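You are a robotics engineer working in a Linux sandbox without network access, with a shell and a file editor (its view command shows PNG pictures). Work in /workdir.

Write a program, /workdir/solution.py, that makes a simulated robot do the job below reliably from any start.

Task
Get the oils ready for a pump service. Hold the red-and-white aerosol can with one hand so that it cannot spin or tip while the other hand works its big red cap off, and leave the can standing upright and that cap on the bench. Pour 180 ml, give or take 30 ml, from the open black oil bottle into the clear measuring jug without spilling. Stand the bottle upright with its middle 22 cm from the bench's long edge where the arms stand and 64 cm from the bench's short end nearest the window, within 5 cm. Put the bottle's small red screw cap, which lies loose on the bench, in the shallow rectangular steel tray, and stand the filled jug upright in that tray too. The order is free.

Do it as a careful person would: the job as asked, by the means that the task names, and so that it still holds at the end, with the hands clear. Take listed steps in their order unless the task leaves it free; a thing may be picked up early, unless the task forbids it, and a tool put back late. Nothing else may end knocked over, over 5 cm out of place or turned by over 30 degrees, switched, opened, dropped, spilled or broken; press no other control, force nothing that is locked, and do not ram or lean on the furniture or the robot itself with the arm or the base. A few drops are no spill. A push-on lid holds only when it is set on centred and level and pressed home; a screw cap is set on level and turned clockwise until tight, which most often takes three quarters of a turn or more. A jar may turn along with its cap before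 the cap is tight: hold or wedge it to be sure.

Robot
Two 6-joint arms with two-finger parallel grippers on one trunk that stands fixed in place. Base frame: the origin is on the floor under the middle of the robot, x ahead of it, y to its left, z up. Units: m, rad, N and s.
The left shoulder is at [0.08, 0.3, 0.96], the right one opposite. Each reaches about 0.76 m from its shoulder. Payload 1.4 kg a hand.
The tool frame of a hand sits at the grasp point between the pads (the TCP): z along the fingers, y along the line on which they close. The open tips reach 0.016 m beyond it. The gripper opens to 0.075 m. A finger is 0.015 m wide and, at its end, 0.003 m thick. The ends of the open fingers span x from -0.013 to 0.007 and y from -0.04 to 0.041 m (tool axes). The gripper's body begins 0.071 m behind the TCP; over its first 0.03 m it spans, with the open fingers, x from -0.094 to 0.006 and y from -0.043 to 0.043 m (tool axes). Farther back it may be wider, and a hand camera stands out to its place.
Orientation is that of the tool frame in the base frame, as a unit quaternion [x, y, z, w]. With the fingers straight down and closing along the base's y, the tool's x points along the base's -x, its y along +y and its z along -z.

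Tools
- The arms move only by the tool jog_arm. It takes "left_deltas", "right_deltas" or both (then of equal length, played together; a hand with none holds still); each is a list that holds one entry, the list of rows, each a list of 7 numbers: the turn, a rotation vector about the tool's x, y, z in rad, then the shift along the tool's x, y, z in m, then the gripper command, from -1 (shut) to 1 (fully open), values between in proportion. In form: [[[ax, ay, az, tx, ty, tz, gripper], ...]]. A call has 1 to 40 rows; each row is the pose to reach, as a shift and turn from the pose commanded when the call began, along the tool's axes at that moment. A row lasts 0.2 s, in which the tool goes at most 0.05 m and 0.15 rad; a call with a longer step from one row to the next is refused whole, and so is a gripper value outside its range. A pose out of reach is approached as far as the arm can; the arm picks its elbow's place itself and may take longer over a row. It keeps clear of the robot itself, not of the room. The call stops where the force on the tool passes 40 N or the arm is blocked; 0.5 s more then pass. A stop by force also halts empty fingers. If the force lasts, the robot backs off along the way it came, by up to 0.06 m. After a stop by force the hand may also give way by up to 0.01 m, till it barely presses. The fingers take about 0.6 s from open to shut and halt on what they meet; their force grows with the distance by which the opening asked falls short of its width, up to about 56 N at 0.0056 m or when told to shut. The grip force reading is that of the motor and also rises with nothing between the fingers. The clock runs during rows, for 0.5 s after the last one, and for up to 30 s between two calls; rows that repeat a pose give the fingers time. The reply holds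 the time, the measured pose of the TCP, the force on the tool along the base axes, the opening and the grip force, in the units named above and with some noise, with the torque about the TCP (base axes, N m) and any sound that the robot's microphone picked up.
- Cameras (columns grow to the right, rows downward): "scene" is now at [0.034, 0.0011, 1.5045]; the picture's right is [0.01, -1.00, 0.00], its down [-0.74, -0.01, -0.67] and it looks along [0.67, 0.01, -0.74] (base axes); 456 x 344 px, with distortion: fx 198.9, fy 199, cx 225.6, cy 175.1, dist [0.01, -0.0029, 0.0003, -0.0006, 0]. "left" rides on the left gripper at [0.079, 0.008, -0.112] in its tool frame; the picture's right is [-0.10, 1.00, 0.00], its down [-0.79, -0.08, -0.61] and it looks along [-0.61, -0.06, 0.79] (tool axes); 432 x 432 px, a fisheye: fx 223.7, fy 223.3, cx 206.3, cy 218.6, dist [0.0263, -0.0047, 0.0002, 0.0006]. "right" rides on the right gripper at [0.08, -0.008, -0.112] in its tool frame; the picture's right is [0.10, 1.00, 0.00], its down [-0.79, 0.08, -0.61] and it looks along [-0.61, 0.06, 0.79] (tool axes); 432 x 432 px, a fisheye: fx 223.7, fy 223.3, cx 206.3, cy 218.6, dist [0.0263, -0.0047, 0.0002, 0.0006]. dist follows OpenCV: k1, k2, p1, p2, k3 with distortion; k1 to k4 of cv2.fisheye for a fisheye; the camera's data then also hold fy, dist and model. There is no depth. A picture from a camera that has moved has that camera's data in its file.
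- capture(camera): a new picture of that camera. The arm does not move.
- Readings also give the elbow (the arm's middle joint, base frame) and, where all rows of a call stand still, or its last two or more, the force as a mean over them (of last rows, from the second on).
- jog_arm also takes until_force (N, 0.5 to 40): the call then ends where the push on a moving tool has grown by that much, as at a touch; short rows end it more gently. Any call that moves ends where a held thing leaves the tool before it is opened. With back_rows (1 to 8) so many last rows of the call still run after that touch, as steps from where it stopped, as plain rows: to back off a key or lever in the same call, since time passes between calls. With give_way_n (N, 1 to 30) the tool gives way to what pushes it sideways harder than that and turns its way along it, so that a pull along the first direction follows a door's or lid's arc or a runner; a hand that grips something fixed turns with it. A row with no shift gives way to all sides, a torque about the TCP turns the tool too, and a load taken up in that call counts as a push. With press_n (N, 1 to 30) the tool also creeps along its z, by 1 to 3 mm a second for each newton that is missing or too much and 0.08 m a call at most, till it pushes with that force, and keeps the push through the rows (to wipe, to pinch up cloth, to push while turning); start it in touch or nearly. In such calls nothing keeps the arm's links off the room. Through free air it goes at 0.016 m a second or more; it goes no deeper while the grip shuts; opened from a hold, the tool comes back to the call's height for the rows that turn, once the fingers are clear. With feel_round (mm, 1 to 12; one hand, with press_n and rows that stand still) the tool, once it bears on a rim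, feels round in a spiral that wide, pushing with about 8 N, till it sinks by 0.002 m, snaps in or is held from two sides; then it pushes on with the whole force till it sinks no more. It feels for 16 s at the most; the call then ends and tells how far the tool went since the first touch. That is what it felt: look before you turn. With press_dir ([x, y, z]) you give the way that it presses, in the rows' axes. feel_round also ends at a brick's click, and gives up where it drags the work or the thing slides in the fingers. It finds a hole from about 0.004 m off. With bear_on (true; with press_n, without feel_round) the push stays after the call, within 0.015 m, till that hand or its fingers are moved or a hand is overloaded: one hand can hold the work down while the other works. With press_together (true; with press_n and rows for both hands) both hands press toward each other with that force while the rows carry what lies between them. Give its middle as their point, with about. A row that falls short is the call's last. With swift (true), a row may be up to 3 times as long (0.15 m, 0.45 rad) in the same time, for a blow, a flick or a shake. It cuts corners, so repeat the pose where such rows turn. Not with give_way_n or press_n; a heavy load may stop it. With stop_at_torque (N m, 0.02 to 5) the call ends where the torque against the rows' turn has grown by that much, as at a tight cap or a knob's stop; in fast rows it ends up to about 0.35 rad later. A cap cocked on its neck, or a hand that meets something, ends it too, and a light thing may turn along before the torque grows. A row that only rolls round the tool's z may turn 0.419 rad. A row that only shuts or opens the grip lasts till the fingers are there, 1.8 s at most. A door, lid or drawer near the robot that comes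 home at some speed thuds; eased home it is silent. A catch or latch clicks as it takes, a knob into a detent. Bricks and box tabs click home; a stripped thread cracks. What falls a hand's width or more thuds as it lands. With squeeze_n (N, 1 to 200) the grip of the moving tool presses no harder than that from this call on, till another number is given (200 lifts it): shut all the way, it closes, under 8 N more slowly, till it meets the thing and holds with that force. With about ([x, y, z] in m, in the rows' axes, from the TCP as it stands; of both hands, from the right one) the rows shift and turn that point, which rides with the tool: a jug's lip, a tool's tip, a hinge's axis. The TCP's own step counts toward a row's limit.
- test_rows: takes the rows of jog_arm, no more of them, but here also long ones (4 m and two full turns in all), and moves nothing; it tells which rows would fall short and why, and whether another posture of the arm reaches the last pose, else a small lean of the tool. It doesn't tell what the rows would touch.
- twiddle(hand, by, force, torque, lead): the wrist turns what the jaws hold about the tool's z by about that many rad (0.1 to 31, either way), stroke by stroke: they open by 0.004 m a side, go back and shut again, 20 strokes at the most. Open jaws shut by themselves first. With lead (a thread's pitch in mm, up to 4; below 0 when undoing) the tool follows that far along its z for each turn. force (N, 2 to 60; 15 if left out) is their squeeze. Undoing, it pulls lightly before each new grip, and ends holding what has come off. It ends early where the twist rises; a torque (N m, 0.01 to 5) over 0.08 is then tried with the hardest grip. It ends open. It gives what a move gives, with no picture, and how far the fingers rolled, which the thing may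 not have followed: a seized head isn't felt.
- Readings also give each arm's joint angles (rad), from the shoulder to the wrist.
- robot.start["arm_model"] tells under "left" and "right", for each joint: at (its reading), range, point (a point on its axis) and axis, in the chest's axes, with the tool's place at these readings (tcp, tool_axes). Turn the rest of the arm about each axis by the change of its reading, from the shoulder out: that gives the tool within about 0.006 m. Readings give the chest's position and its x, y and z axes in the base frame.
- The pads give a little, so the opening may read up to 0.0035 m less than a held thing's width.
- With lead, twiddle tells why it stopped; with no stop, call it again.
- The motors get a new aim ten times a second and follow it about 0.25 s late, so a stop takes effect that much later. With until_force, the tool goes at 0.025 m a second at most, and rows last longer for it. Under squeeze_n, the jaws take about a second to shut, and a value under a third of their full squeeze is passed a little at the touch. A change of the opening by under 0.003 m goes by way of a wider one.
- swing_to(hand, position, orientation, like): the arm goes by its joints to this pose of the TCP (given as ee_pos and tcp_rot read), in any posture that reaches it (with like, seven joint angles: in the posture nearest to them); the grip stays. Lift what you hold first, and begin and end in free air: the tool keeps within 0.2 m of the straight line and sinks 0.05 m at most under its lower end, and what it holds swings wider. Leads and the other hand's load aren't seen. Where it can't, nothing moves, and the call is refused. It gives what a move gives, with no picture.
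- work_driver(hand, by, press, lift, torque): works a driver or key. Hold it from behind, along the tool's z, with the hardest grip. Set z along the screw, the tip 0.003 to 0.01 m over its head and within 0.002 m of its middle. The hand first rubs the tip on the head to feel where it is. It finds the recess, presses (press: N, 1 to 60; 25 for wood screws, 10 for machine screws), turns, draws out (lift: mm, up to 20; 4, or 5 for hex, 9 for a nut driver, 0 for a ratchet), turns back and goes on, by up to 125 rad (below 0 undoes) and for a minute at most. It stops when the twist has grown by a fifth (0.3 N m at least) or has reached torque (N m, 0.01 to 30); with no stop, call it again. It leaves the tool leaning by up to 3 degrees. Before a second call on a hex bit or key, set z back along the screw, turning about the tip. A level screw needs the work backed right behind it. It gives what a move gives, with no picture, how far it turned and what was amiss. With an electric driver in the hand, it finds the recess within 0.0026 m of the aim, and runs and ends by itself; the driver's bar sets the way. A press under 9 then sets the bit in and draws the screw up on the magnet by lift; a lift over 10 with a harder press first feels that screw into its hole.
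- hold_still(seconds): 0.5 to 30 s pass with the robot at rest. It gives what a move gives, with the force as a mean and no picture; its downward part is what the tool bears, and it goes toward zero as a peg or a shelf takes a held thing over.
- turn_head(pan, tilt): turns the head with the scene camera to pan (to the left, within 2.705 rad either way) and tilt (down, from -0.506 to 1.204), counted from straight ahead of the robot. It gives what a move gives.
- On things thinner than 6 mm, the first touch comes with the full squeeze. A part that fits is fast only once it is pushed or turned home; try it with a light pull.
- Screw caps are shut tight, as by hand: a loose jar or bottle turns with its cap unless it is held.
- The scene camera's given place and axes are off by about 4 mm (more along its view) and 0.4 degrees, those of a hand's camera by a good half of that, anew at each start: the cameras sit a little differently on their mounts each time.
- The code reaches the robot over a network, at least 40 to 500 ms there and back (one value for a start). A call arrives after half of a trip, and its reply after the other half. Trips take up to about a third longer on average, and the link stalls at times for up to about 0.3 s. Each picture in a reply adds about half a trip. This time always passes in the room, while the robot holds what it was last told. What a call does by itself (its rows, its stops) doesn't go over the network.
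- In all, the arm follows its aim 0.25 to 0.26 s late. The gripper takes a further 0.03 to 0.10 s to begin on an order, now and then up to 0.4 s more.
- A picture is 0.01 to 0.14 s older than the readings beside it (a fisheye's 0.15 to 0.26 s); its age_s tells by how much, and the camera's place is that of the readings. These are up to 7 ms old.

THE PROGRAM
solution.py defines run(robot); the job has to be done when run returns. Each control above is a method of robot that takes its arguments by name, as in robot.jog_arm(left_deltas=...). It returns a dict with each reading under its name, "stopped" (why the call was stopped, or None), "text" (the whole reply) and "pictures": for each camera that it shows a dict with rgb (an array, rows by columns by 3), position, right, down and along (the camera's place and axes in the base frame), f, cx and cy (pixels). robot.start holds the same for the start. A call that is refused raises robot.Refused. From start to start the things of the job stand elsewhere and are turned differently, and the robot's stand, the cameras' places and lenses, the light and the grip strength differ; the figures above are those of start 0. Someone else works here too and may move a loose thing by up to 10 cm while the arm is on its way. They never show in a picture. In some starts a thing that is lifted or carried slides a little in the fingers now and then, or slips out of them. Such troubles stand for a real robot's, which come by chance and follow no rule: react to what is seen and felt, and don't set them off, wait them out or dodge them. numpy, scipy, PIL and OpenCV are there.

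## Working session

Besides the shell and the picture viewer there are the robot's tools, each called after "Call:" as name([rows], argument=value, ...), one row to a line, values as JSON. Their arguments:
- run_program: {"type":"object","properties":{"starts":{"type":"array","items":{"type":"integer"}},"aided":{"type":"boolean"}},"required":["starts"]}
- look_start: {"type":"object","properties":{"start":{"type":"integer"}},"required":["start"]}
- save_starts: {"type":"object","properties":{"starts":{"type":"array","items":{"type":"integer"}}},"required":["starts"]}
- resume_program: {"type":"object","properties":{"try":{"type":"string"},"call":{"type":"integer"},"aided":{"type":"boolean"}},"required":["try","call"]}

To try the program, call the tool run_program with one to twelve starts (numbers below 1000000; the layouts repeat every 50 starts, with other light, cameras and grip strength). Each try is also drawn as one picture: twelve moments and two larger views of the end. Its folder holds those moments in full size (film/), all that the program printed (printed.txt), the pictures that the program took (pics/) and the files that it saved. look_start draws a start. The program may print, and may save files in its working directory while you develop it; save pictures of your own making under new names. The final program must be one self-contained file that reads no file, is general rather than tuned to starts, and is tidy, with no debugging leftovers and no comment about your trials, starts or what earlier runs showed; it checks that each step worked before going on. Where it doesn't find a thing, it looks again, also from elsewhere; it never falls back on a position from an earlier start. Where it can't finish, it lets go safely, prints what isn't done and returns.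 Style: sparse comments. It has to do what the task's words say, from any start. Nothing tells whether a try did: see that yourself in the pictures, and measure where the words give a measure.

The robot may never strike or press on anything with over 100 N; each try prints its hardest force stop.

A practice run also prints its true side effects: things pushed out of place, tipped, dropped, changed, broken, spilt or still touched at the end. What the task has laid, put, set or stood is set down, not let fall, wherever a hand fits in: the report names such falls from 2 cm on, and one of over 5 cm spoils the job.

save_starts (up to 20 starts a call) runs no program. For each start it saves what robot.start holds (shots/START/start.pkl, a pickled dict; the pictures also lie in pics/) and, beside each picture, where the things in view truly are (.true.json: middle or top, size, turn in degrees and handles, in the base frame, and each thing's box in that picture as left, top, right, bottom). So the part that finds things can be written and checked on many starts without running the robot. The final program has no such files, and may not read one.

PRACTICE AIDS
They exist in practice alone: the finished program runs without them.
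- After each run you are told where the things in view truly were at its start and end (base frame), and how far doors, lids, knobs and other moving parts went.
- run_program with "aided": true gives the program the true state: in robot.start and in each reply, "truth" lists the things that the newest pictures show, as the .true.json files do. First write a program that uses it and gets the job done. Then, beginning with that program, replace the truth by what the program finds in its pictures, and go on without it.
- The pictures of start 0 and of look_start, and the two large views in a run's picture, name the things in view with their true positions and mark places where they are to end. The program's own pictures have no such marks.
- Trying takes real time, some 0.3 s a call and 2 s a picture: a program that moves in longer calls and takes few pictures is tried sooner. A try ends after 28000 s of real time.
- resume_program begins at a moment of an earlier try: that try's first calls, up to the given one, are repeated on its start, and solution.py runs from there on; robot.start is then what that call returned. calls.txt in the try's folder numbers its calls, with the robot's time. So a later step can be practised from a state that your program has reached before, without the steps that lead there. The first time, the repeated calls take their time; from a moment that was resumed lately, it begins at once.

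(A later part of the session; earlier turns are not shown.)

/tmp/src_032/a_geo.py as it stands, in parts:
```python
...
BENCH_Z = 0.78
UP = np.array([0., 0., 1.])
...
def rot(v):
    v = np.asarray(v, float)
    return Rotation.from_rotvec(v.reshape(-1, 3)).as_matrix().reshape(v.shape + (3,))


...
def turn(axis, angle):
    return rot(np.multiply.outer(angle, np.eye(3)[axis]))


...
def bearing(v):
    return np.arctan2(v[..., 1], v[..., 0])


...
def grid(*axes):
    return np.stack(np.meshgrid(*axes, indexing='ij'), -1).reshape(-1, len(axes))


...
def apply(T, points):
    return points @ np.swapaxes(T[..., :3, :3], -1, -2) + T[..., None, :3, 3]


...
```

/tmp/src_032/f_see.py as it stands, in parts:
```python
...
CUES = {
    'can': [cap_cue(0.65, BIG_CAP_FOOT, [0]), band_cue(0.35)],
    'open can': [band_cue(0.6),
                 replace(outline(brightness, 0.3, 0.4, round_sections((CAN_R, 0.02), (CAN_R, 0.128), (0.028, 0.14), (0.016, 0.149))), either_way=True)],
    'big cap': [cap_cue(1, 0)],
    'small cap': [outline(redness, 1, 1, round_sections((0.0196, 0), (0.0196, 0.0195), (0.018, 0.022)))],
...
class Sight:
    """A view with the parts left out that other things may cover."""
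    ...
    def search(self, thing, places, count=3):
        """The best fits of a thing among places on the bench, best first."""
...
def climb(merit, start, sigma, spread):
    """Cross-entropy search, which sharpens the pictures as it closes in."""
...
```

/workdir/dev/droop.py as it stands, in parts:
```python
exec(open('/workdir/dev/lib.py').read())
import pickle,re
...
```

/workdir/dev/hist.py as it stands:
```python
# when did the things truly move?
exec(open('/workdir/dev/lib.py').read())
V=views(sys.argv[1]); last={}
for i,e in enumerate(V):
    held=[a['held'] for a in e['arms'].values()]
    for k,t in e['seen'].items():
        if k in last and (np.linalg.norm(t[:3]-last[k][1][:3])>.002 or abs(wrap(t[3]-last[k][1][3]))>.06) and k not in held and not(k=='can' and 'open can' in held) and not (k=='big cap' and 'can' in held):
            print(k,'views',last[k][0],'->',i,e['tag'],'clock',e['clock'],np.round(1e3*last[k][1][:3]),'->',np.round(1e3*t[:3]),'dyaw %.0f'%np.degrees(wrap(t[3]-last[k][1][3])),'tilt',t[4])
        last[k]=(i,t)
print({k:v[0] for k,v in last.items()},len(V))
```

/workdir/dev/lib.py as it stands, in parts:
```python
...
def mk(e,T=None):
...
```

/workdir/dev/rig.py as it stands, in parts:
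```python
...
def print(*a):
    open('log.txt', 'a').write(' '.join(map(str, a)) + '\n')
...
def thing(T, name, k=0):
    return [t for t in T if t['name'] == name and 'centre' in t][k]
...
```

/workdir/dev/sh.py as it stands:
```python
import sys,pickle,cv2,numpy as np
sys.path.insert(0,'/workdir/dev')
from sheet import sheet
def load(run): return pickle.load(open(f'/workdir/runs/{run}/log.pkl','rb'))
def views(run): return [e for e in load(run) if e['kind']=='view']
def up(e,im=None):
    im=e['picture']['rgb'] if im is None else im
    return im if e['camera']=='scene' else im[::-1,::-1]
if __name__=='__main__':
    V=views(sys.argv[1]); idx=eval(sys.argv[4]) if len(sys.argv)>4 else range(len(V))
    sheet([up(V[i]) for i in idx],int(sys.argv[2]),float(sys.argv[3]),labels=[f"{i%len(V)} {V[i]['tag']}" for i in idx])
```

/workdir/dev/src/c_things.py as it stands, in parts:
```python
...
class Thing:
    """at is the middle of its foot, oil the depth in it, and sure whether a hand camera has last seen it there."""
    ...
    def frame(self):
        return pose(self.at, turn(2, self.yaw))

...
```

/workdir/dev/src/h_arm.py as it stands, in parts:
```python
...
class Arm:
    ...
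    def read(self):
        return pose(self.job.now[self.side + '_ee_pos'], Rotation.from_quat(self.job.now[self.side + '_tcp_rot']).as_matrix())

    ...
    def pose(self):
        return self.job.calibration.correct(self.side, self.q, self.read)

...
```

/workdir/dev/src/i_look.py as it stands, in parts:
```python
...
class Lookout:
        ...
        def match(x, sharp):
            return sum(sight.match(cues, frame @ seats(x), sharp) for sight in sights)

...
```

```bash
cd /workdir; export OMP_NUM_THREADS=1 OPENBLAS_NUM_THREADS=1; awk '/^== stow_jug/{f=1} f' runs/033_start32/log.txt | grep -E "^==|TROUBLE|^grip|^place|^spot|^closed|DRIFT|~ l|^view|  jug" | awk '/^closed/{f=1} f' | cut -c1-150 | head -42; python dev/hist.py 033_start32 | tail -8
```

```text
closed jug 0.0064
   ~ l heave.slide 627.8 [631.2 178.7 910.1] e [3.3 -0.7 5.6 -0.6 -1.3 0.1] F (-2.3 1.4 -4.6) w 0.0064  
   ~ l heave.slide 629 [629.3 179.6 913.5] e [5.2 -1.5 12.2 -0.8 -2.1 0.1] F (-2.3 0.7 -5.8) w 0.0064  
   ~ l settle.wait 630.1 [632.9 178.9 921.0] e [1.6 -0.9 4.7 -0.3 -1.0 0.1] F (0.3 -1.4 -5.6) w 0.0064  
   ~ l settle.wait 631.1 [636.1 177.5 928.7] e [-1.6 0.5 -3.0 0.2 0.4 -0.0] F (9.4 -2.8 -2.6) w 0.0064  
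view 125 left lift.reseat (jug [3.0 -1.3 -2.7] tilt 1)
spot jug [1.0 -0.0 0.9 -0.3 -45.0] 0.60/1.19 [594.4 594.3 589.4]
place jug 0.01705 [607.6 284.6 782.0]
   ~ l travel.follow 635.3 [644.0 237.9 994.3] e [-21.3 102.2 -47.5 2.1 7.5 -7.7] F (-4.1 0.7 -1.4) w 0.0003 stopped in row 11 (left hand): the held t
TROUBLE the left arm was stopped: stopped in row 11 (left hand): the held thing left the tool; the commanded pose is now the measured one (attempt sto
   ~ l jaws.wait 637.1 [643.8 236.7 994.2] e [0.2 1.2 0.1 -0.1 0.0 0.1] F (-2.3 0.6 -1.3) w 0.04  
   ~ l let_go.slide 638.9 [639.3 238.2 1063.1] e [-1.1 1.5 -4.0 -0.0 0.8 0.0] F (-8.4 -0.2 -3.7) w 0.04  
   ~ lS recover.let_go 639.7 [638.4 239.8 1061.2] e [-0.2 -0.2 -2.1 0.0 0.1 -0.1] F (-3.8 1 -1) w 0.04  
   ~ l travel.follow 646.4 [206.6 587.1 1121.4] e [0.0 1.0 -1.6 -0.2 0.2 0.1] F (2.5 1.4 4.4) w 0.04  
   ~ lS attempt.recover 647.2 [206.6 587.0 1120.3] e [0.0 1.1 -0.5 -0.2 0.2 0.1] F (1.5 1.4 1.8) w 0.04  
== stow_jug
   ~ l travel.follow 653.7 [543.0 290.5 941.3] e [0.7 -1.5 -0.2 0.1 0.1 -0.3] F (-8.2 0.9 -2.2) w 0.04  
   ~ l overlook.wait 654.5 [543.1 290.3 941.4] e [0.6 -1.4 -0.3 0.1 0.1 -0.3] F (-3.6 0.4 -0.1) w 0.04  
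view 126 left seen.review
   jug 0.45/0.89<16 6 -12 -19d> shift [3.7 -10.3 0.0] trust 0.5
   ~ l travel.follow 659.6 [533.8 173.6 1009.6] e [0.2 -0.7 5.2 -0.0 -0.6 -0.0] F (7.7 -1.2 1.4) w 0.04  
   ~ l overlook.wait 660.4 [533.8 173.6 1009.4] e [0.2 -0.7 5.4 -0.0 -0.6 -0.0] F (2.6 -1.6 0.1) w 0.04  
view 127 left seen.review
   jug 0.44/0.99<18 15 -12 -19d> shift [3.7 3.0 0.0] trust 1
   ~ l travel.follow 667 [596.5 228.4 984.3] e [0.1 -0.4 0.3 -0.2 -0.2 -0.3] F (-5.7 -0.1 -3.7) w 0.04  
   ~ l overlook.wait 667.8 [596.5 228.4 984.3] e [0.1 -0.4 0.3 -0.2 -0.2 -0.3] F (-7.1 -0.7 -2.9) w 0.04  
view 128 left seen.review
   jug 0.44/0.97<13 6 -12 -15d> shift [-4.9 -9.1 0.0] trust 1
grip jug 0.04 (left 5)
   ~ l travel.follow 674.5 [532.7 159.3 1012.6] e [0.4 0.1 2.3 -0.1 -0.4 0.1] F (6.9 -0.9 2.9) w 0.04  
   ~ l overlook.wait 675.4 [532.6 159.4 1012.4] e [0.5 -0.0 2.4 -0.1 -0.4 0.1] F (4.6 -2.1 1.4) w 0.04  
view 129 left pick.review
   jug 0.44/0.99<17 17 -12 -11d> shift [4.4 11.6 0.0] trust 1
view 130 scene pick.review
grip jug 0.04 (left 5)
   ~ l travel.follow 681.3 [659.2 235.4 975.2] e [-1.0 0.5 -3.2 -0.0 0.2 -0.0] F (1.6 -0.2 1.6) w 0.04  
   ~ l settle.wait 682.3 [658.9 235.8 969.0] e [-0.7 0.0 3.0 -0.0 0.1 0.0] F (1.5 -0.2 0.5) w 0.04  
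   ~ l settle.wait 683.3 [658.9 235.9 969.1] e [-0.7 -0.0 2.9 -0.0 0.1 0.0] F (1.8 -0.4 0.9) w 0.04  
   ~ l settle.wait 684.3 [657.2 236.5 972.2] e [1.0 -0.6 -0.2 -0.1 -0.4 -0.0] F (-7.9 0.8 -1.9) w 0.04  
   ~ l reach.wait 685.1 [657.2 236.4 972.3] e [1.0 -0.5 -0.3 -0.1 -0.4 -0.0] F (-5.3 0.2 -1.4) w 0.04  
view 131 left reach.confirm
   jug 0.29/0.72<16 12 -12 -11d> shift [-1.0 -4.8 0.0] trust 1
big cap views 44 -> 45 place.set_down clock 291.3 [494.  60. 805.] -> [493.  61. 803.] dyaw 0 tilt 0.0
bottle views 56 -> 57 seen.review clock 395.3 [660. -32. 906.] -> [620. -52. 891.] dyaw 21 tilt 0.0
jug views 125 -> 126 seen.review clock 654.5 [634. 119. 873.] -> [641. 161. 865.] dyaw 3 tilt 16.0
jug views 142 -> 143 seen.review clock 799.6 [641. 161. 865.] -> [634. 160. 865.] dyaw 6 tilt 16.0
{'can': 154, 'bottle': 154, 'jug': 154, 'small cap': 154, 'tray': 154, 'big cap': 154} 155
```

```bash
cd /workdir; export OMP_NUM_THREADS=1 OPENBLAS_NUM_THREADS=1; python dev/ov.py 033_start32 3 1 "[126,127,128,129,131,132]" things >/dev/null 2>&1; sed -n '/^def run/,$p' dev/src/k_job.py >/dev/null; cat runs/033_start32/printed.txt; ls runs/033_start32
```

```text
Not done: standing the jug in the tray.
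The jug holds about 180 ml.
calls.txt
film
film.png
log.pkl
log.txt
pics
printed.txt
solution.py
```

View /workdir/v/a.png

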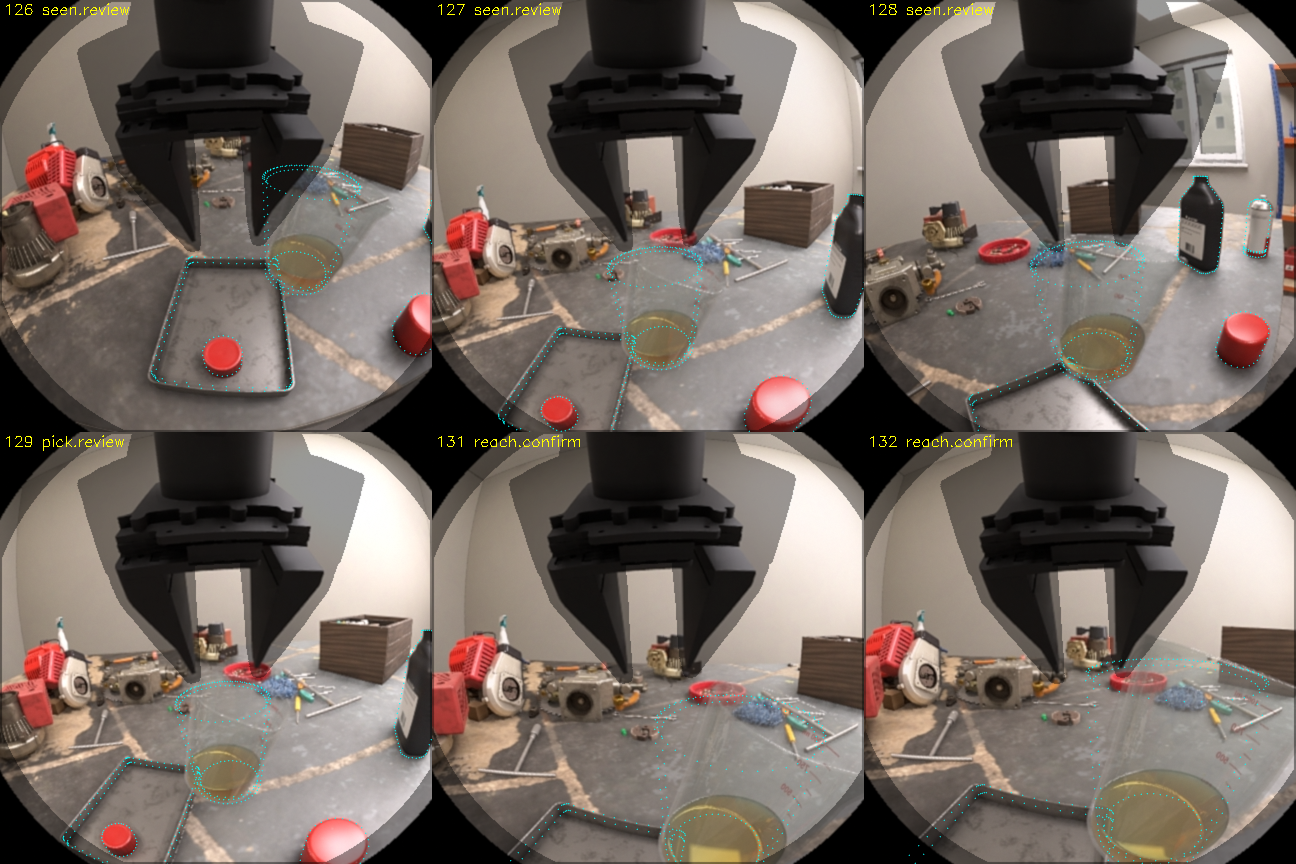

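```bash
cd /workdir; export OMP_NUM_THREADS=1 OPENBLAS_NUM_THREADS=1; cat > dev/lean.py <<'EOF'
exec(open('/workdir/dev/lib.py').read())
def frames(x,yaw):
    lean=np.c_[x[:,2:],0*x[:,0]]; a=np.linalg.norm(lean,axis=1)
    return pose(np.c_[x[:,:2],BENCH_Z+.049*np.sin(a)],rot(lean)@turn(2,yaw))
for run in sys.argv[1:]:
    V=views(run); seen=False; n=0
    for i,e in enumerate(V):
        if e['arms']['left']['held']=='jug': seen=True; continue
        if not seen or e['camera']!='left' or e['tag'] not in('seen.review','pick.review'): continue
        kind,at,yaw,oil=e['things']['jug']; jug=Thing('jug',at,yaw,oil); v=mk(e); s=Sight(v,v.covers)
        if s.match(s.cues(jug),jug.frame[None],.002)[1,0]<.7: continue
        n+=1
        if n>8: break
        up=s.search(jug,at+grid(*[np.arange(-.04,.041,.004)]*2,[0]),1)[0]
        out=[]
        for cues in (s.cues(jug),[replace(s.cues(jug)[0],weight=.3)]+CUES['jug'][1:3]+CUES['jug'][4:]):
            def merit(x,sharp): return s.match(cues,frames(x,yaw),sharp)[0]
            x0=climb(merit,[*up.thing.at[:2],0,0],[.004,.004,0,0],.004)
            starts=[[*up.thing.at[:2],.27*np.cos(a),.27*np.sin(a)] for a in np.arange(0,6.2,np.pi/3)]
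            fits=np.array([climb(merit,st,[.008,.008,.08,.08],.005) for st in starts]); m=merit(fits,.001); x=fits[m.argmax()]
            F=frames(x[None],yaw)[0]; t=e['truth']['jug']
            out.append('up %.2f free %.2f lean %2.0f dir %4.0f err %s'%(merit(x0[None],.001)[0],m.max(),np.degrees(np.linalg.norm(x[2:])),np.degrees(bearing(F[:3,2])),np.round(1e3*(apply(F,.0725*UP[None])[0]-t[:3]))))
        print(run,i,'tilt',t[4],*out,sep=' | ',flush=True)
EOF
(python dev/lean.py 033_start32 > /tmp/a.txt & python dev/lean.py 033_start3 033_start14 033_start15 033_start19 033_start20 033_start22 > /tmp/b.txt; wait); cat /tmp/a.txt /tmp/b.txt
```

```text
033_start32 | 126 | tilt | 16.0 | up 0.40 free 0.45 lean  8 dir  -86 err [10.  3. -7.] | up 0.23 free 0.28 lean 12 dir  -90 err [ 8.  1. -4.]
033_start32 | 127 | tilt | 16.0 | up 0.44 free 0.45 lean  2 dir -113 err [ 16.  14. -11.] | up 0.27 free 0.31 lean 17 dir -102 err [ 4. -0. -1.]
033_start32 | 128 | tilt | 16.0 | up 0.43 free 0.48 lean 10 dir -118 err [ 3.  3. -5.] | up 0.23 free 0.31 lean 13 dir -113 err [ 3.  1. -3.]
033_start32 | 129 | tilt | 16.0 | up 0.43 free 0.44 lean  2 dir -154 err [ 14.  15. -11.] | up 0.26 free 0.31 lean 17 dir -103 err [ 5.  1. -2.]
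033_start32 | 133 | tilt | 16.0 | up 0.39 free 0.44 lean 11 dir  -71 err [10.  2. -5.] | up 0.21 free 0.27 lean 11 dir  -71 err [11.  1. -5.]
033_start32 | 134 | tilt | 16.0 | up 0.43 free 0.44 lean  4 dir  -98 err [14. 10. -9.] | up 0.25 free 0.32 lean 16 dir -102 err [ 5. -1. -2.]
033_start32 | 138 | tilt | 16.0 | up 0.40 free 0.45 lean  9 dir  -89 err [ 9.  2. -6.] | up 0.23 free 0.28 lean  8 dir  -89 err [ 9.  1. -6.]
033_start32 | 139 | tilt | 16.0 | up 0.42 free 0.44 lean  3 dir -137 err [ 12.  12. -10.] | up 0.24 free 0.30 lean 16 dir -103 err [ 3. -1. -2.]
033_start3 | 127 | tilt | 0.0 | up 0.42 free 0.43 lean  1 dir -144 err [ 7. -2. -1.] | up 0.26 free 0.28 lean  1 dir -155 err [ 8. -2. -1.]
033_start3 | 129 | tilt | 0.0 | up 0.40 free 0.42 lean  2 dir  -10 err [11. -3.  0.] | up 0.25 free 0.27 lean  3 dir  -32 err [10. -5.  1.]
033_start14 | 121 | tilt | 0.0 | up 0.38 free 0.39 lean  1 dir  139 err [ 8. -7. -1.] | up 0.27 free 0.29 lean  1 dir  164 err [ 8. -7. -1.]
033_start14 | 124 | tilt | 0.0 | up 0.32 free 0.33 lean  2 dir  -12 err [10. -8.  0.] | up 0.18 free 0.18 lean  9 dir   99 err [ 4. -1.  5.]
033_start15 | 134 | tilt | 0.0 | up 0.44 free 0.45 lean  1 dir -140 err [ 0.  8. -1.] | up 0.28 free 0.30 lean  1 dir -151 err [ 1.  7. -1.]
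033_start15 | 137 | tilt | 0.0 | up 0.58 free 0.58 lean  1 dir -151 err [-1.  5. -1.] | up 0.36 free 0.37 lean  1 dir -167 err [-1.  5. -1.]
033_start19 | 114 | tilt | 0.0 | up 0.32 free 0.33 lean  3 dir   15 err [1. 3. 1.] | up 0.23 free 0.24 lean  3 dir   20 err [1. 3. 1.]
033_start19 | 116 | tilt | 0.0 | up 0.51 free 0.52 lean  0 dir  -68 err [-0.  2. -1.] | up 0.31 free 0.31 lean  1 dir  -92 err [-1.  1. -1.]
033_start20 | 86 | tilt | 0.0 | up 0.34 free 0.36 lean  3 dir   -7 err [8. 7. 1.] | up 0.22 free 0.25 lean  3 dir   -5 err [9. 6. 1.]
033_start20 | 114 | tilt | 0.0 | up 0.43 free 0.44 lean  1 dir  -41 err [10.  7. -1.] | up 0.30 free 0.31 lean  1 dir  -80 err [11.  6. -1.]
033_start22 | 155 | tilt | 0.0 | up 0.43 free 0.43 lean  2 dir    7 err [14.  5.  0.] | up 0.28 free 0.28 lean  2 dir  -14 err [14.  4.  1.]
033_start22 | 158 | tilt | 0.0 | up 0.64 free 0.65 lean  2 dir  -54 err [12.  1.  0.] | up 0.38 free 0.39 lean  2 dir  -52 err [12.  1.  0.]
```

```bash
cd /workdir; wc -l dev/src/*; cat dev/build.sh; cat dev/src/a_geo.py dev/src/b_kin.py dev/src/c_things.py
```

```text
   100 dev/src/a_geo.py
   100 dev/src/b_kin.py
   121 dev/src/c_things.py
    89 dev/src/d_plan.py
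    85 dev/src/e_camera.py
   128 dev/src/f_reg.py
   286 dev/src/f_see.py
    29 dev/src/g_gauge.py
   135 dev/src/h_arm.py
   340 dev/src/i_look.py
   241 dev/src/j_hand.py
   442 dev/src/k_job.py
    65 dev/src/z_debug.py
  2161 total
#!/bin/bash
cd /workdir
if [ "$1" = final ]; then cat $(ls dev/src/[a-y]_*.py) | grep -v '#D$' > solution.py; else cat dev/src/[a-z]_*.py > solution.py; fi
python -m py_compile solution.py && rm -rf __pycache__
"""Uncaps the aerosol can, pours 180 ml of oil, and puts the bottle, its cap and the jug in their places."""
import itertools
from collections import Counter
from dataclasses import dataclass, replace

import cv2
import numpy as np
from scipy.spatial import cKDTree
from scipy.spatial.transform import Rotation

BENCH_Z = 0.78
UP = np.array([0., 0., 1.])
SIDES = ('left', 'right')


class Trouble(Exception):
    """A step did not work and may be tried again."""


class Cramped(Trouble):
    """No way was found with the clearance asked for."""


# ---------------------------------------------------------------- geometry

def rot(v):
    v = np.asarray(v, float)
    return Rotation.from_rotvec(v.reshape(-1, 3)).as_matrix().reshape(v.shape + (3,))


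def rotvec(R):
    return Rotation.from_matrix(R.reshape(-1, 3, 3)).as_rotvec().reshape(R.shape[:-1])


def turn(axis, angle):
    return rot(np.multiply.outer(angle, np.eye(3)[axis]))


def dot(a, b):
    return np.einsum('...i,...i', a, b)


def heading(angle):
    return np.stack([np.cos(angle), np.sin(angle), np.zeros_like(angle)], -1)


def bearing(v):
    return np.arctan2(v[..., 1], v[..., 0])


def wrap(angle, period=2 * np.pi):
    return (angle + period / 2) % period - period / 2


def apart(a, b):
    return np.hypot(*(np.asarray(a)[:2] - np.asarray(b)[:2]))


def grid(*axes):
    return np.stack(np.meshgrid(*axes, indexing='ij'), -1).reshape(-1, len(axes))


def aimed(azimuth, dip, roll=0.):
    """Tool axes for fingers that point along an azimuth and dip below the horizontal."""
    return turn(2, azimuth) @ turn(1, np.pi / 2 + np.asarray(dip)) @ turn(2, roll)


def pose(p, R):
    p, R = np.asarray(p, float), np.asarray(R)
    T = np.zeros(np.broadcast_shapes(p.shape[:-1], R.shape[:-2]) + (4, 4))
    T[..., :3, :3], T[..., :3, 3], T[..., 3, 3] = R, p, 1
    return T


def moved(T, shift):
    return pose(T[..., :3, 3] + shift, T[..., :3, :3])


def apply(T, points):
    return points @ np.swapaxes(T[..., :3, :3], -1, -2) + T[..., None, :3, 3]


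def offset(a, b):
    """Shift and turn from pose a to pose b, in base axes."""
    return np.concatenate([b[..., :3, 3] - a[..., :3, 3], rotvec(b[..., :3, :3] @ np.swapaxes(a[..., :3, :3], -1, -2))], -1)


def nudged(T, d):
    return pose(T[..., :3, 3] + d[..., :3], rot(d[..., 3:]) @ T[..., :3, :3])


def line(a, b, step=0.02, swing=0.07):
    d = offset(a, b)
    n = int(max(np.linalg.norm(d[:3]) / step, np.linalg.norm(d[3:]) / swing)) + 1
    return nudged(a, np.outer(np.arange(1, n + 1) / n, d))


def lines(*poses):
    return np.concatenate([poses[0][None]] + [line(a, b) for a, b in zip(poses, poses[1:])])


# ---------------------------------------------------------------- the arms

UPPER, FORE, KINK, WRIST = 0.264, 0.2522, 0.240, 0.0736
TCP_FROM_WRIST = np.array([0.044, 0., 0.167])
BASE = {'left': np.array([0.06, 0.3, 0.96]), 'right': np.array([0.06, -0.3, 0.96])}
LOW = np.array([-2.58, -1.53, 0.245, -1.535, -1.535, -2.059])
HIGH = np.array([2.58, 2.05, 3.05, 1.535, 1.535, 2.059])
STIFFNESS = np.array([80, 80, 80, 20, 10, 10])
OPEN = 0.075
CAMERA_ON_HAND = np.array([0.08, 0., -0.112])


def chain(side, q):
    """The joints' places and axes, and the tool's pose."""
    A = turn(2, q[..., 0])
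    upper, fore, B = (A @ turn(1, a) for a in (q[..., 1], q[..., 1] + q[..., 2] - KINK, q[..., 1:4].sum(-1)))
    shoulder = BASE[side] + 0.02 * A[..., 0]
    elbow = shoulder + UPPER * upper[..., 2]
    pitch = elbow + FORE * fore[..., 2]
    wrist = pitch + WRIST * B[..., 2]
    R = B @ turn(0, q[..., 4]) @ turn(2, q[..., 5])
    places = np.stack([BASE[side] + 0 * wrist, shoulder, elbow, pitch, wrist, wrist], -2)
    axes = np.stack([A[..., 2], A[..., 1], A[..., 1], A[..., 1], B[..., 0], R[..., 2]], -2)
    return places, axes, pose(wrist + R @ TCP_FROM_WRIST, R)


def fk(side, q):
    return chain(side, np.asarray(q, float))[2]


def ik(side, T):
    """Joint angles for tool poses; out of reach, the elbow comes out beyond its range."""
    R = T[..., :3, :3]
    wrist = T[..., :3, 3] - R @ TCP_FROM_WRIST - BASE[side]
    swing = bearing(wrist)
    M = turn(2, -swing) @ R
    yaw = -np.arcsin(np.clip(M[..., 1, 2], -1, 1))
    pitch = wrap(np.arctan2(M[..., 0, 2], M[..., 2, 2]) - 2) + 2
    N = turn(0, -yaw) @ turn(1, -pitch) @ M
    r = np.hypot(wrist[..., 0], wrist[..., 1]) - 0.02 - WRIST * np.sin(pitch)
    h = wrist[..., 2] - WRIST * np.cos(pitch)
    c = np.clip((r * r + h * h - UPPER ** 2 - FORE ** 2) / (2 * UPPER * FORE), -1, 1)
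    bend = np.arccos(c)
    shoulder = np.arctan2(r, h) - np.arctan2(FORE * np.sin(bend), UPPER + FORE * c)
    return np.stack([swing, shoulder, bend + KINK, pitch - shoulder - bend - KINK, yaw, bearing(N[..., 0])], -1)


def slack(q):
    """How far the nearest joint is from the end of its useful range."""
    return np.minimum(q - LOW - [0, 0, 0.33, 0, 0, 0], HIGH - q).min(-1)


def sag(side, q, point):
    """How far the joints yield to each newton that hangs at a point."""
    places, axes, _ = chain(side, q)
    return -np.cross(axes, point[..., None, :] - places)[..., 2] / STIFFNESS


def finger(width, sign):
    rows = ((0.014, -0.008, 0.003), (0., -0.019, 0.007), (-0.02, -0.037, 0.012), (-0.04, -0.055, 0.018), (-0.055, -0.093, 0.024), (-0.071, -0.094, 0.024))
    return np.array([(x, sign * (width / 2 + y), z) for z, top, thick in rows
                     for x in np.linspace(0.007, top, 2 + int(-top / 0.022)) for y in (0, thick)])


def palm(width):
    half = max(0.043, width / 2 + 0.024)
    return grid(np.linspace(-0.094, 0.008, 5), np.linspace(-half, half, 5), [-0.071, -0.105])


def hand_balls(width):
    """Spheres (x, y, z, radius) in the tool frame that outline a hand and its camera."""
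    points = np.vstack([finger(width, 1), finger(width, -1), palm(width)])
    balls = [(-0.044, 0, -0.13, 0.031), (-0.044, 0, -0.17, 0.033), (0.08, 0, -0.123, 0.021), (0.035, 0, -0.125, 0.02), (0, 0, -0.125, 0.02)]
    return np.vstack([np.c_[points, np.zeros(len(points))], balls])


def arm_balls(side, q, hand):
    """Centres and radii of spheres that outline the arm, with the given ones on its tool."""
    places, axes, T = chain(side, q)
    shoulder, elbow, pitch, wrist = (places[..., i, :] for i in (1, 2, 3, 4))
    knee = pitch - 0.245 * (turn(2, q[..., 0]) @ turn(1, q[..., 1] + q[..., 2]))[..., 2]
    back = -axes[..., 4, :]
    links = [shoulder + (elbow - shoulder) * t for t in (0.4, 0.7, 1)] + [knee + (pitch - knee) * t for t in (0.05, 0.3, 0.5, 0.68, 0.85, 1)]
    links += [wrist + 0.06 * back, pitch + 0.045 * back]
    return np.concatenate([np.stack(links, -2), apply(T, hand[:, :3])], -2), np.r_[[0.055] * 5, [0.042] * 6, hand[:, 3]]


def hand_solids(width):
    """Convex parts of a hand, in the tool frame, as its own camera sees them."""
    body = grid([-0.15, -0.01], [-0.035, 0.035], [-0.1, -0.2])
    return [finger(width, 1), finger(width, -1), palm(width), body]


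def arm_solids(side, q, width):
    centres, radii = arm_balls(side, q, hand_balls(width)[-5:])
    corners = grid(*[[-1, 0, 1]] * 3)[np.arange(27) != 13]
    corners = 1.15 * corners / np.linalg.norm(corners, axis=1, keepdims=True)
    return list(centres[:, None] + radii[:, None, None] * corners) + [apply(fk(side, q), part) for part in hand_solids(width)[:3]]


# ---------------------------------------------------------------- the things

CAN_R, CAN_TOP, BIG_CAP_FOOT, BIG_CAP_H = 0.033, 0.161, 0.130, 0.046
JUG_H, JUG_FLOOR, JUG_INNER, JUG_WALL, JUG_TAPER = 0.145, 0.0025, 0.0475, 0.002, 0.075
TRAY_X, TRAY_Y, TRAY_H, TRAY_FLOOR = 0.092, 0.065, 0.022, 0.002
NECK, MOUTH = 0.215, 0.218

# Upright blocks with rounded corners: x, y, half length, half width, corner radius, bottom, top.
BLOCKS = {kind: np.array(blocks, float) for kind, blocks in {
    'can': [(0, 0, 0, 0, CAN_R, 0, BIG_CAP_FOOT + BIG_CAP_H)],
    'open can': [(0, 0, 0, 0, CAN_R, 0, CAN_TOP)],
    'big cap': [(0, 0, 0, 0, CAN_R, 0, BIG_CAP_H)],
    'small cap': [(0, 0, 0, 0, 0.02, 0, 0.022)],
    'bottle': [(0, 0, 0.0415, 0.012, 0.017, 0, 0.166), (0, 0, 0.027, 0.006, 0.019, 0.166, 0.19), (0, 0, 0, 0, 0.018, 0.19, 0.223)],
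    'jug': [(0, 0, 0, 0, 0.052, 0, 0.035), (0, 0, 0, 0, 0.061, 0.035, JUG_H), (0.08, 0, 0.021, 0.01, 0, 0.03, 0.14), (-0.058, 0, 0, 0, 0.014, 0.125, JUG_H)],
    'tray': [(x, 0, 0, TRAY_Y, 0.003, 0, TRAY_H) for x in (-TRAY_X, TRAY_X)] + [(0, y, TRAY_X, 0, 0.003, 0, TRAY_H) for y in (-TRAY_Y, TRAY_Y)],
    'clutter': [(1, 0, 1, 2, 0, 0, 0.14)],
}.items()}


def section(half_x, half_y, radius, z, n=24):
    u = heading((np.arange(n) + 0.5) * 2 * np.pi / n)
    return np.sign(u) * [half_x, half_y, 0] + radius * u + z * UP


def skin(kind):
    """Points on the surface of a thing, in its own frame."""
    rings = [section(hx, hy, r, z, 12) + [x, y, 0] for x, y, hx, hy, r, z0, z1 in BLOCKS[kind]
             for z in np.linspace(z0, z1, 2 + int((z1 - z0) / 0.045))]
    sides = [(ring + np.roll(ring, 1, 0))[::3] / 2 for ring in rings]
    return np.vstack(rings + sides + [rings[0] / 2])


def laden(kind, hold, width):
    """Spheres in the tool frame that outline a hand with a thing in it."""
    points = apply(hold, skin(kind))
    return np.vstack([hand_balls(width), np.c_[points, np.zeros(len(points))]])


@dataclass(eq=False)
class Thing:
    """at is the middle of its foot, oil the depth in it, and sure whether a hand camera has last seen it there."""
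    kind: str
    at: np.ndarray
    yaw: float = 0.
    oil: float = 0.
    sure: bool = False

    @property
    def frame(self):
        return pose(self.at, turn(2, self.yaw))

    @property
    def middle(self):
        return self.at + 0.5 * BLOCKS[self.kind][:, 6].max() * UP

    def gap(self, points):
        local, blocks = (points - self.at) @ turn(2, self.yaw), BLOCKS[self.kind]
        dx, dy = (np.abs(local[..., i, None] - blocks[:, i]) - blocks[:, i + 2] for i in (0, 1))
        flat = np.hypot(np.maximum(dx, 0), np.maximum(dy, 0)) + np.minimum(np.maximum(dx, dy), 0) - blocks[:, 4]
        high = local[..., 2, None] - blocks[:, 6]
        return (np.hypot(np.maximum(flat, 0), np.maximum(high, 0)) + np.minimum(np.maximum(flat, high), 0)).min(-1)


@dataclass
class Grips:
    """Ways to take one kind of thing: tool poses in its frame, and the level or downward ways in to them."""
    poses: np.ndarray
    ways: np.ndarray
    merit: np.ndarray
    opening: float
    width: float
    tolerance: float = 0.005


AZIMUTHS = np.arange(48) * np.pi / 24


def camera_drop(dip):
    return 0.098 * np.cos(dip) - 0.11 * np.sin(dip)


def can_grips():
    azimuth, dip = grid(AZIMUTHS, [0.14, 0.22, 0.3]).T
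    p = np.outer(np.maximum(camera_drop(dip) + 0.021, 0.085), UP) - 0.003 * heading(azimuth)
    return Grips(pose(p, aimed(azimuth, dip)), 0.1 * heading(azimuth), -0.04 * dip, OPEN, 0.065)


def cap_grasps(hold):
    """Grasps on the big cap from the side opposite the hand that holds the can."""
    azimuth, dip = grid([bearing(np.linalg.inv(hold)[:3, 2]) + np.pi], [0.5, 0.7]).T
    return Grips(pose((BIG_CAP_FOOT + 0.028) * UP - 0.007 * heading(azimuth), aimed(azimuth, dip)), 0.09 * heading(azimuth), 0.01 * dip, OPEN, 2 * CAN_R)


def bottle_grips():
    azimuth, dip = grid([0, np.pi], [0.15, 0.25, 0.35, 0.45]).T
    p = np.outer(np.maximum(camera_drop(dip) + 0.032, 0.09), UP) - (0.003 + 0.045 * dip[:, None]) * heading(azimuth)
    return Grips(pose(p, aimed(azimuth, dip)), 0.1 * heading(azimuth), -0.02 * dip, OPEN, 0.057)


def neck_grips():
    azimuth, dip = grid(AZIMUTHS, [0.35, 0.55, 0.75]).T
    return Grips(pose(NECK * UP - 0.003 * heading(azimuth), aimed(azimuth, dip)), 0.06 * heading(azimuth) - 0.04 * UP, 0 * dip, 0.065, 0.032)


def small_cap_grips():
    azimuth, dip = grid(AZIMUTHS, [0.73, 0.88, 1.05, 1.25]).T
    return Grips(pose(0.02 * UP - 0.005 * heading(azimuth), aimed(azimuth, dip)), 0.015 * heading(azimuth) - 0.07 * UP, 0 * dip, 0.065, 0.0385, 0.0025)


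def jug_grips():
    """Pinches on the wall, away from the handle and the spout."""
    azimuth, dip, side = grid(AZIMUTHS[np.abs(np.cos(AZIMUTHS)) > 0.7], [0.5, 0.62, 0.75, 0.95], [-1, 1]).T
    depth = np.minimum(0.006 + 0.016 * dip, 0.018)
    p = (JUG_INNER + JUG_TAPER * (JUG_H - 0.018)) * heading(azimuth + side * np.pi / 2) + np.outer(JUG_H - depth, UP)
    p += (0.5 * (depth + 0.007 / np.cos(dip)) / np.tan(dip) - 0.007)[:, None] * heading(azimuth)
    R = turn(2, azimuth) @ turn(0, -side * JUG_TAPER) @ aimed(0., dip)
    merit = -0.02 * np.sin(azimuth) ** 2 - 0.05 * np.maximum(0.75 - dip, 0)
    return Grips(pose(p, R), np.outer(np.ones_like(dip), -0.065 * UP), merit, 0.04, 0.0055, 0.0045)
```

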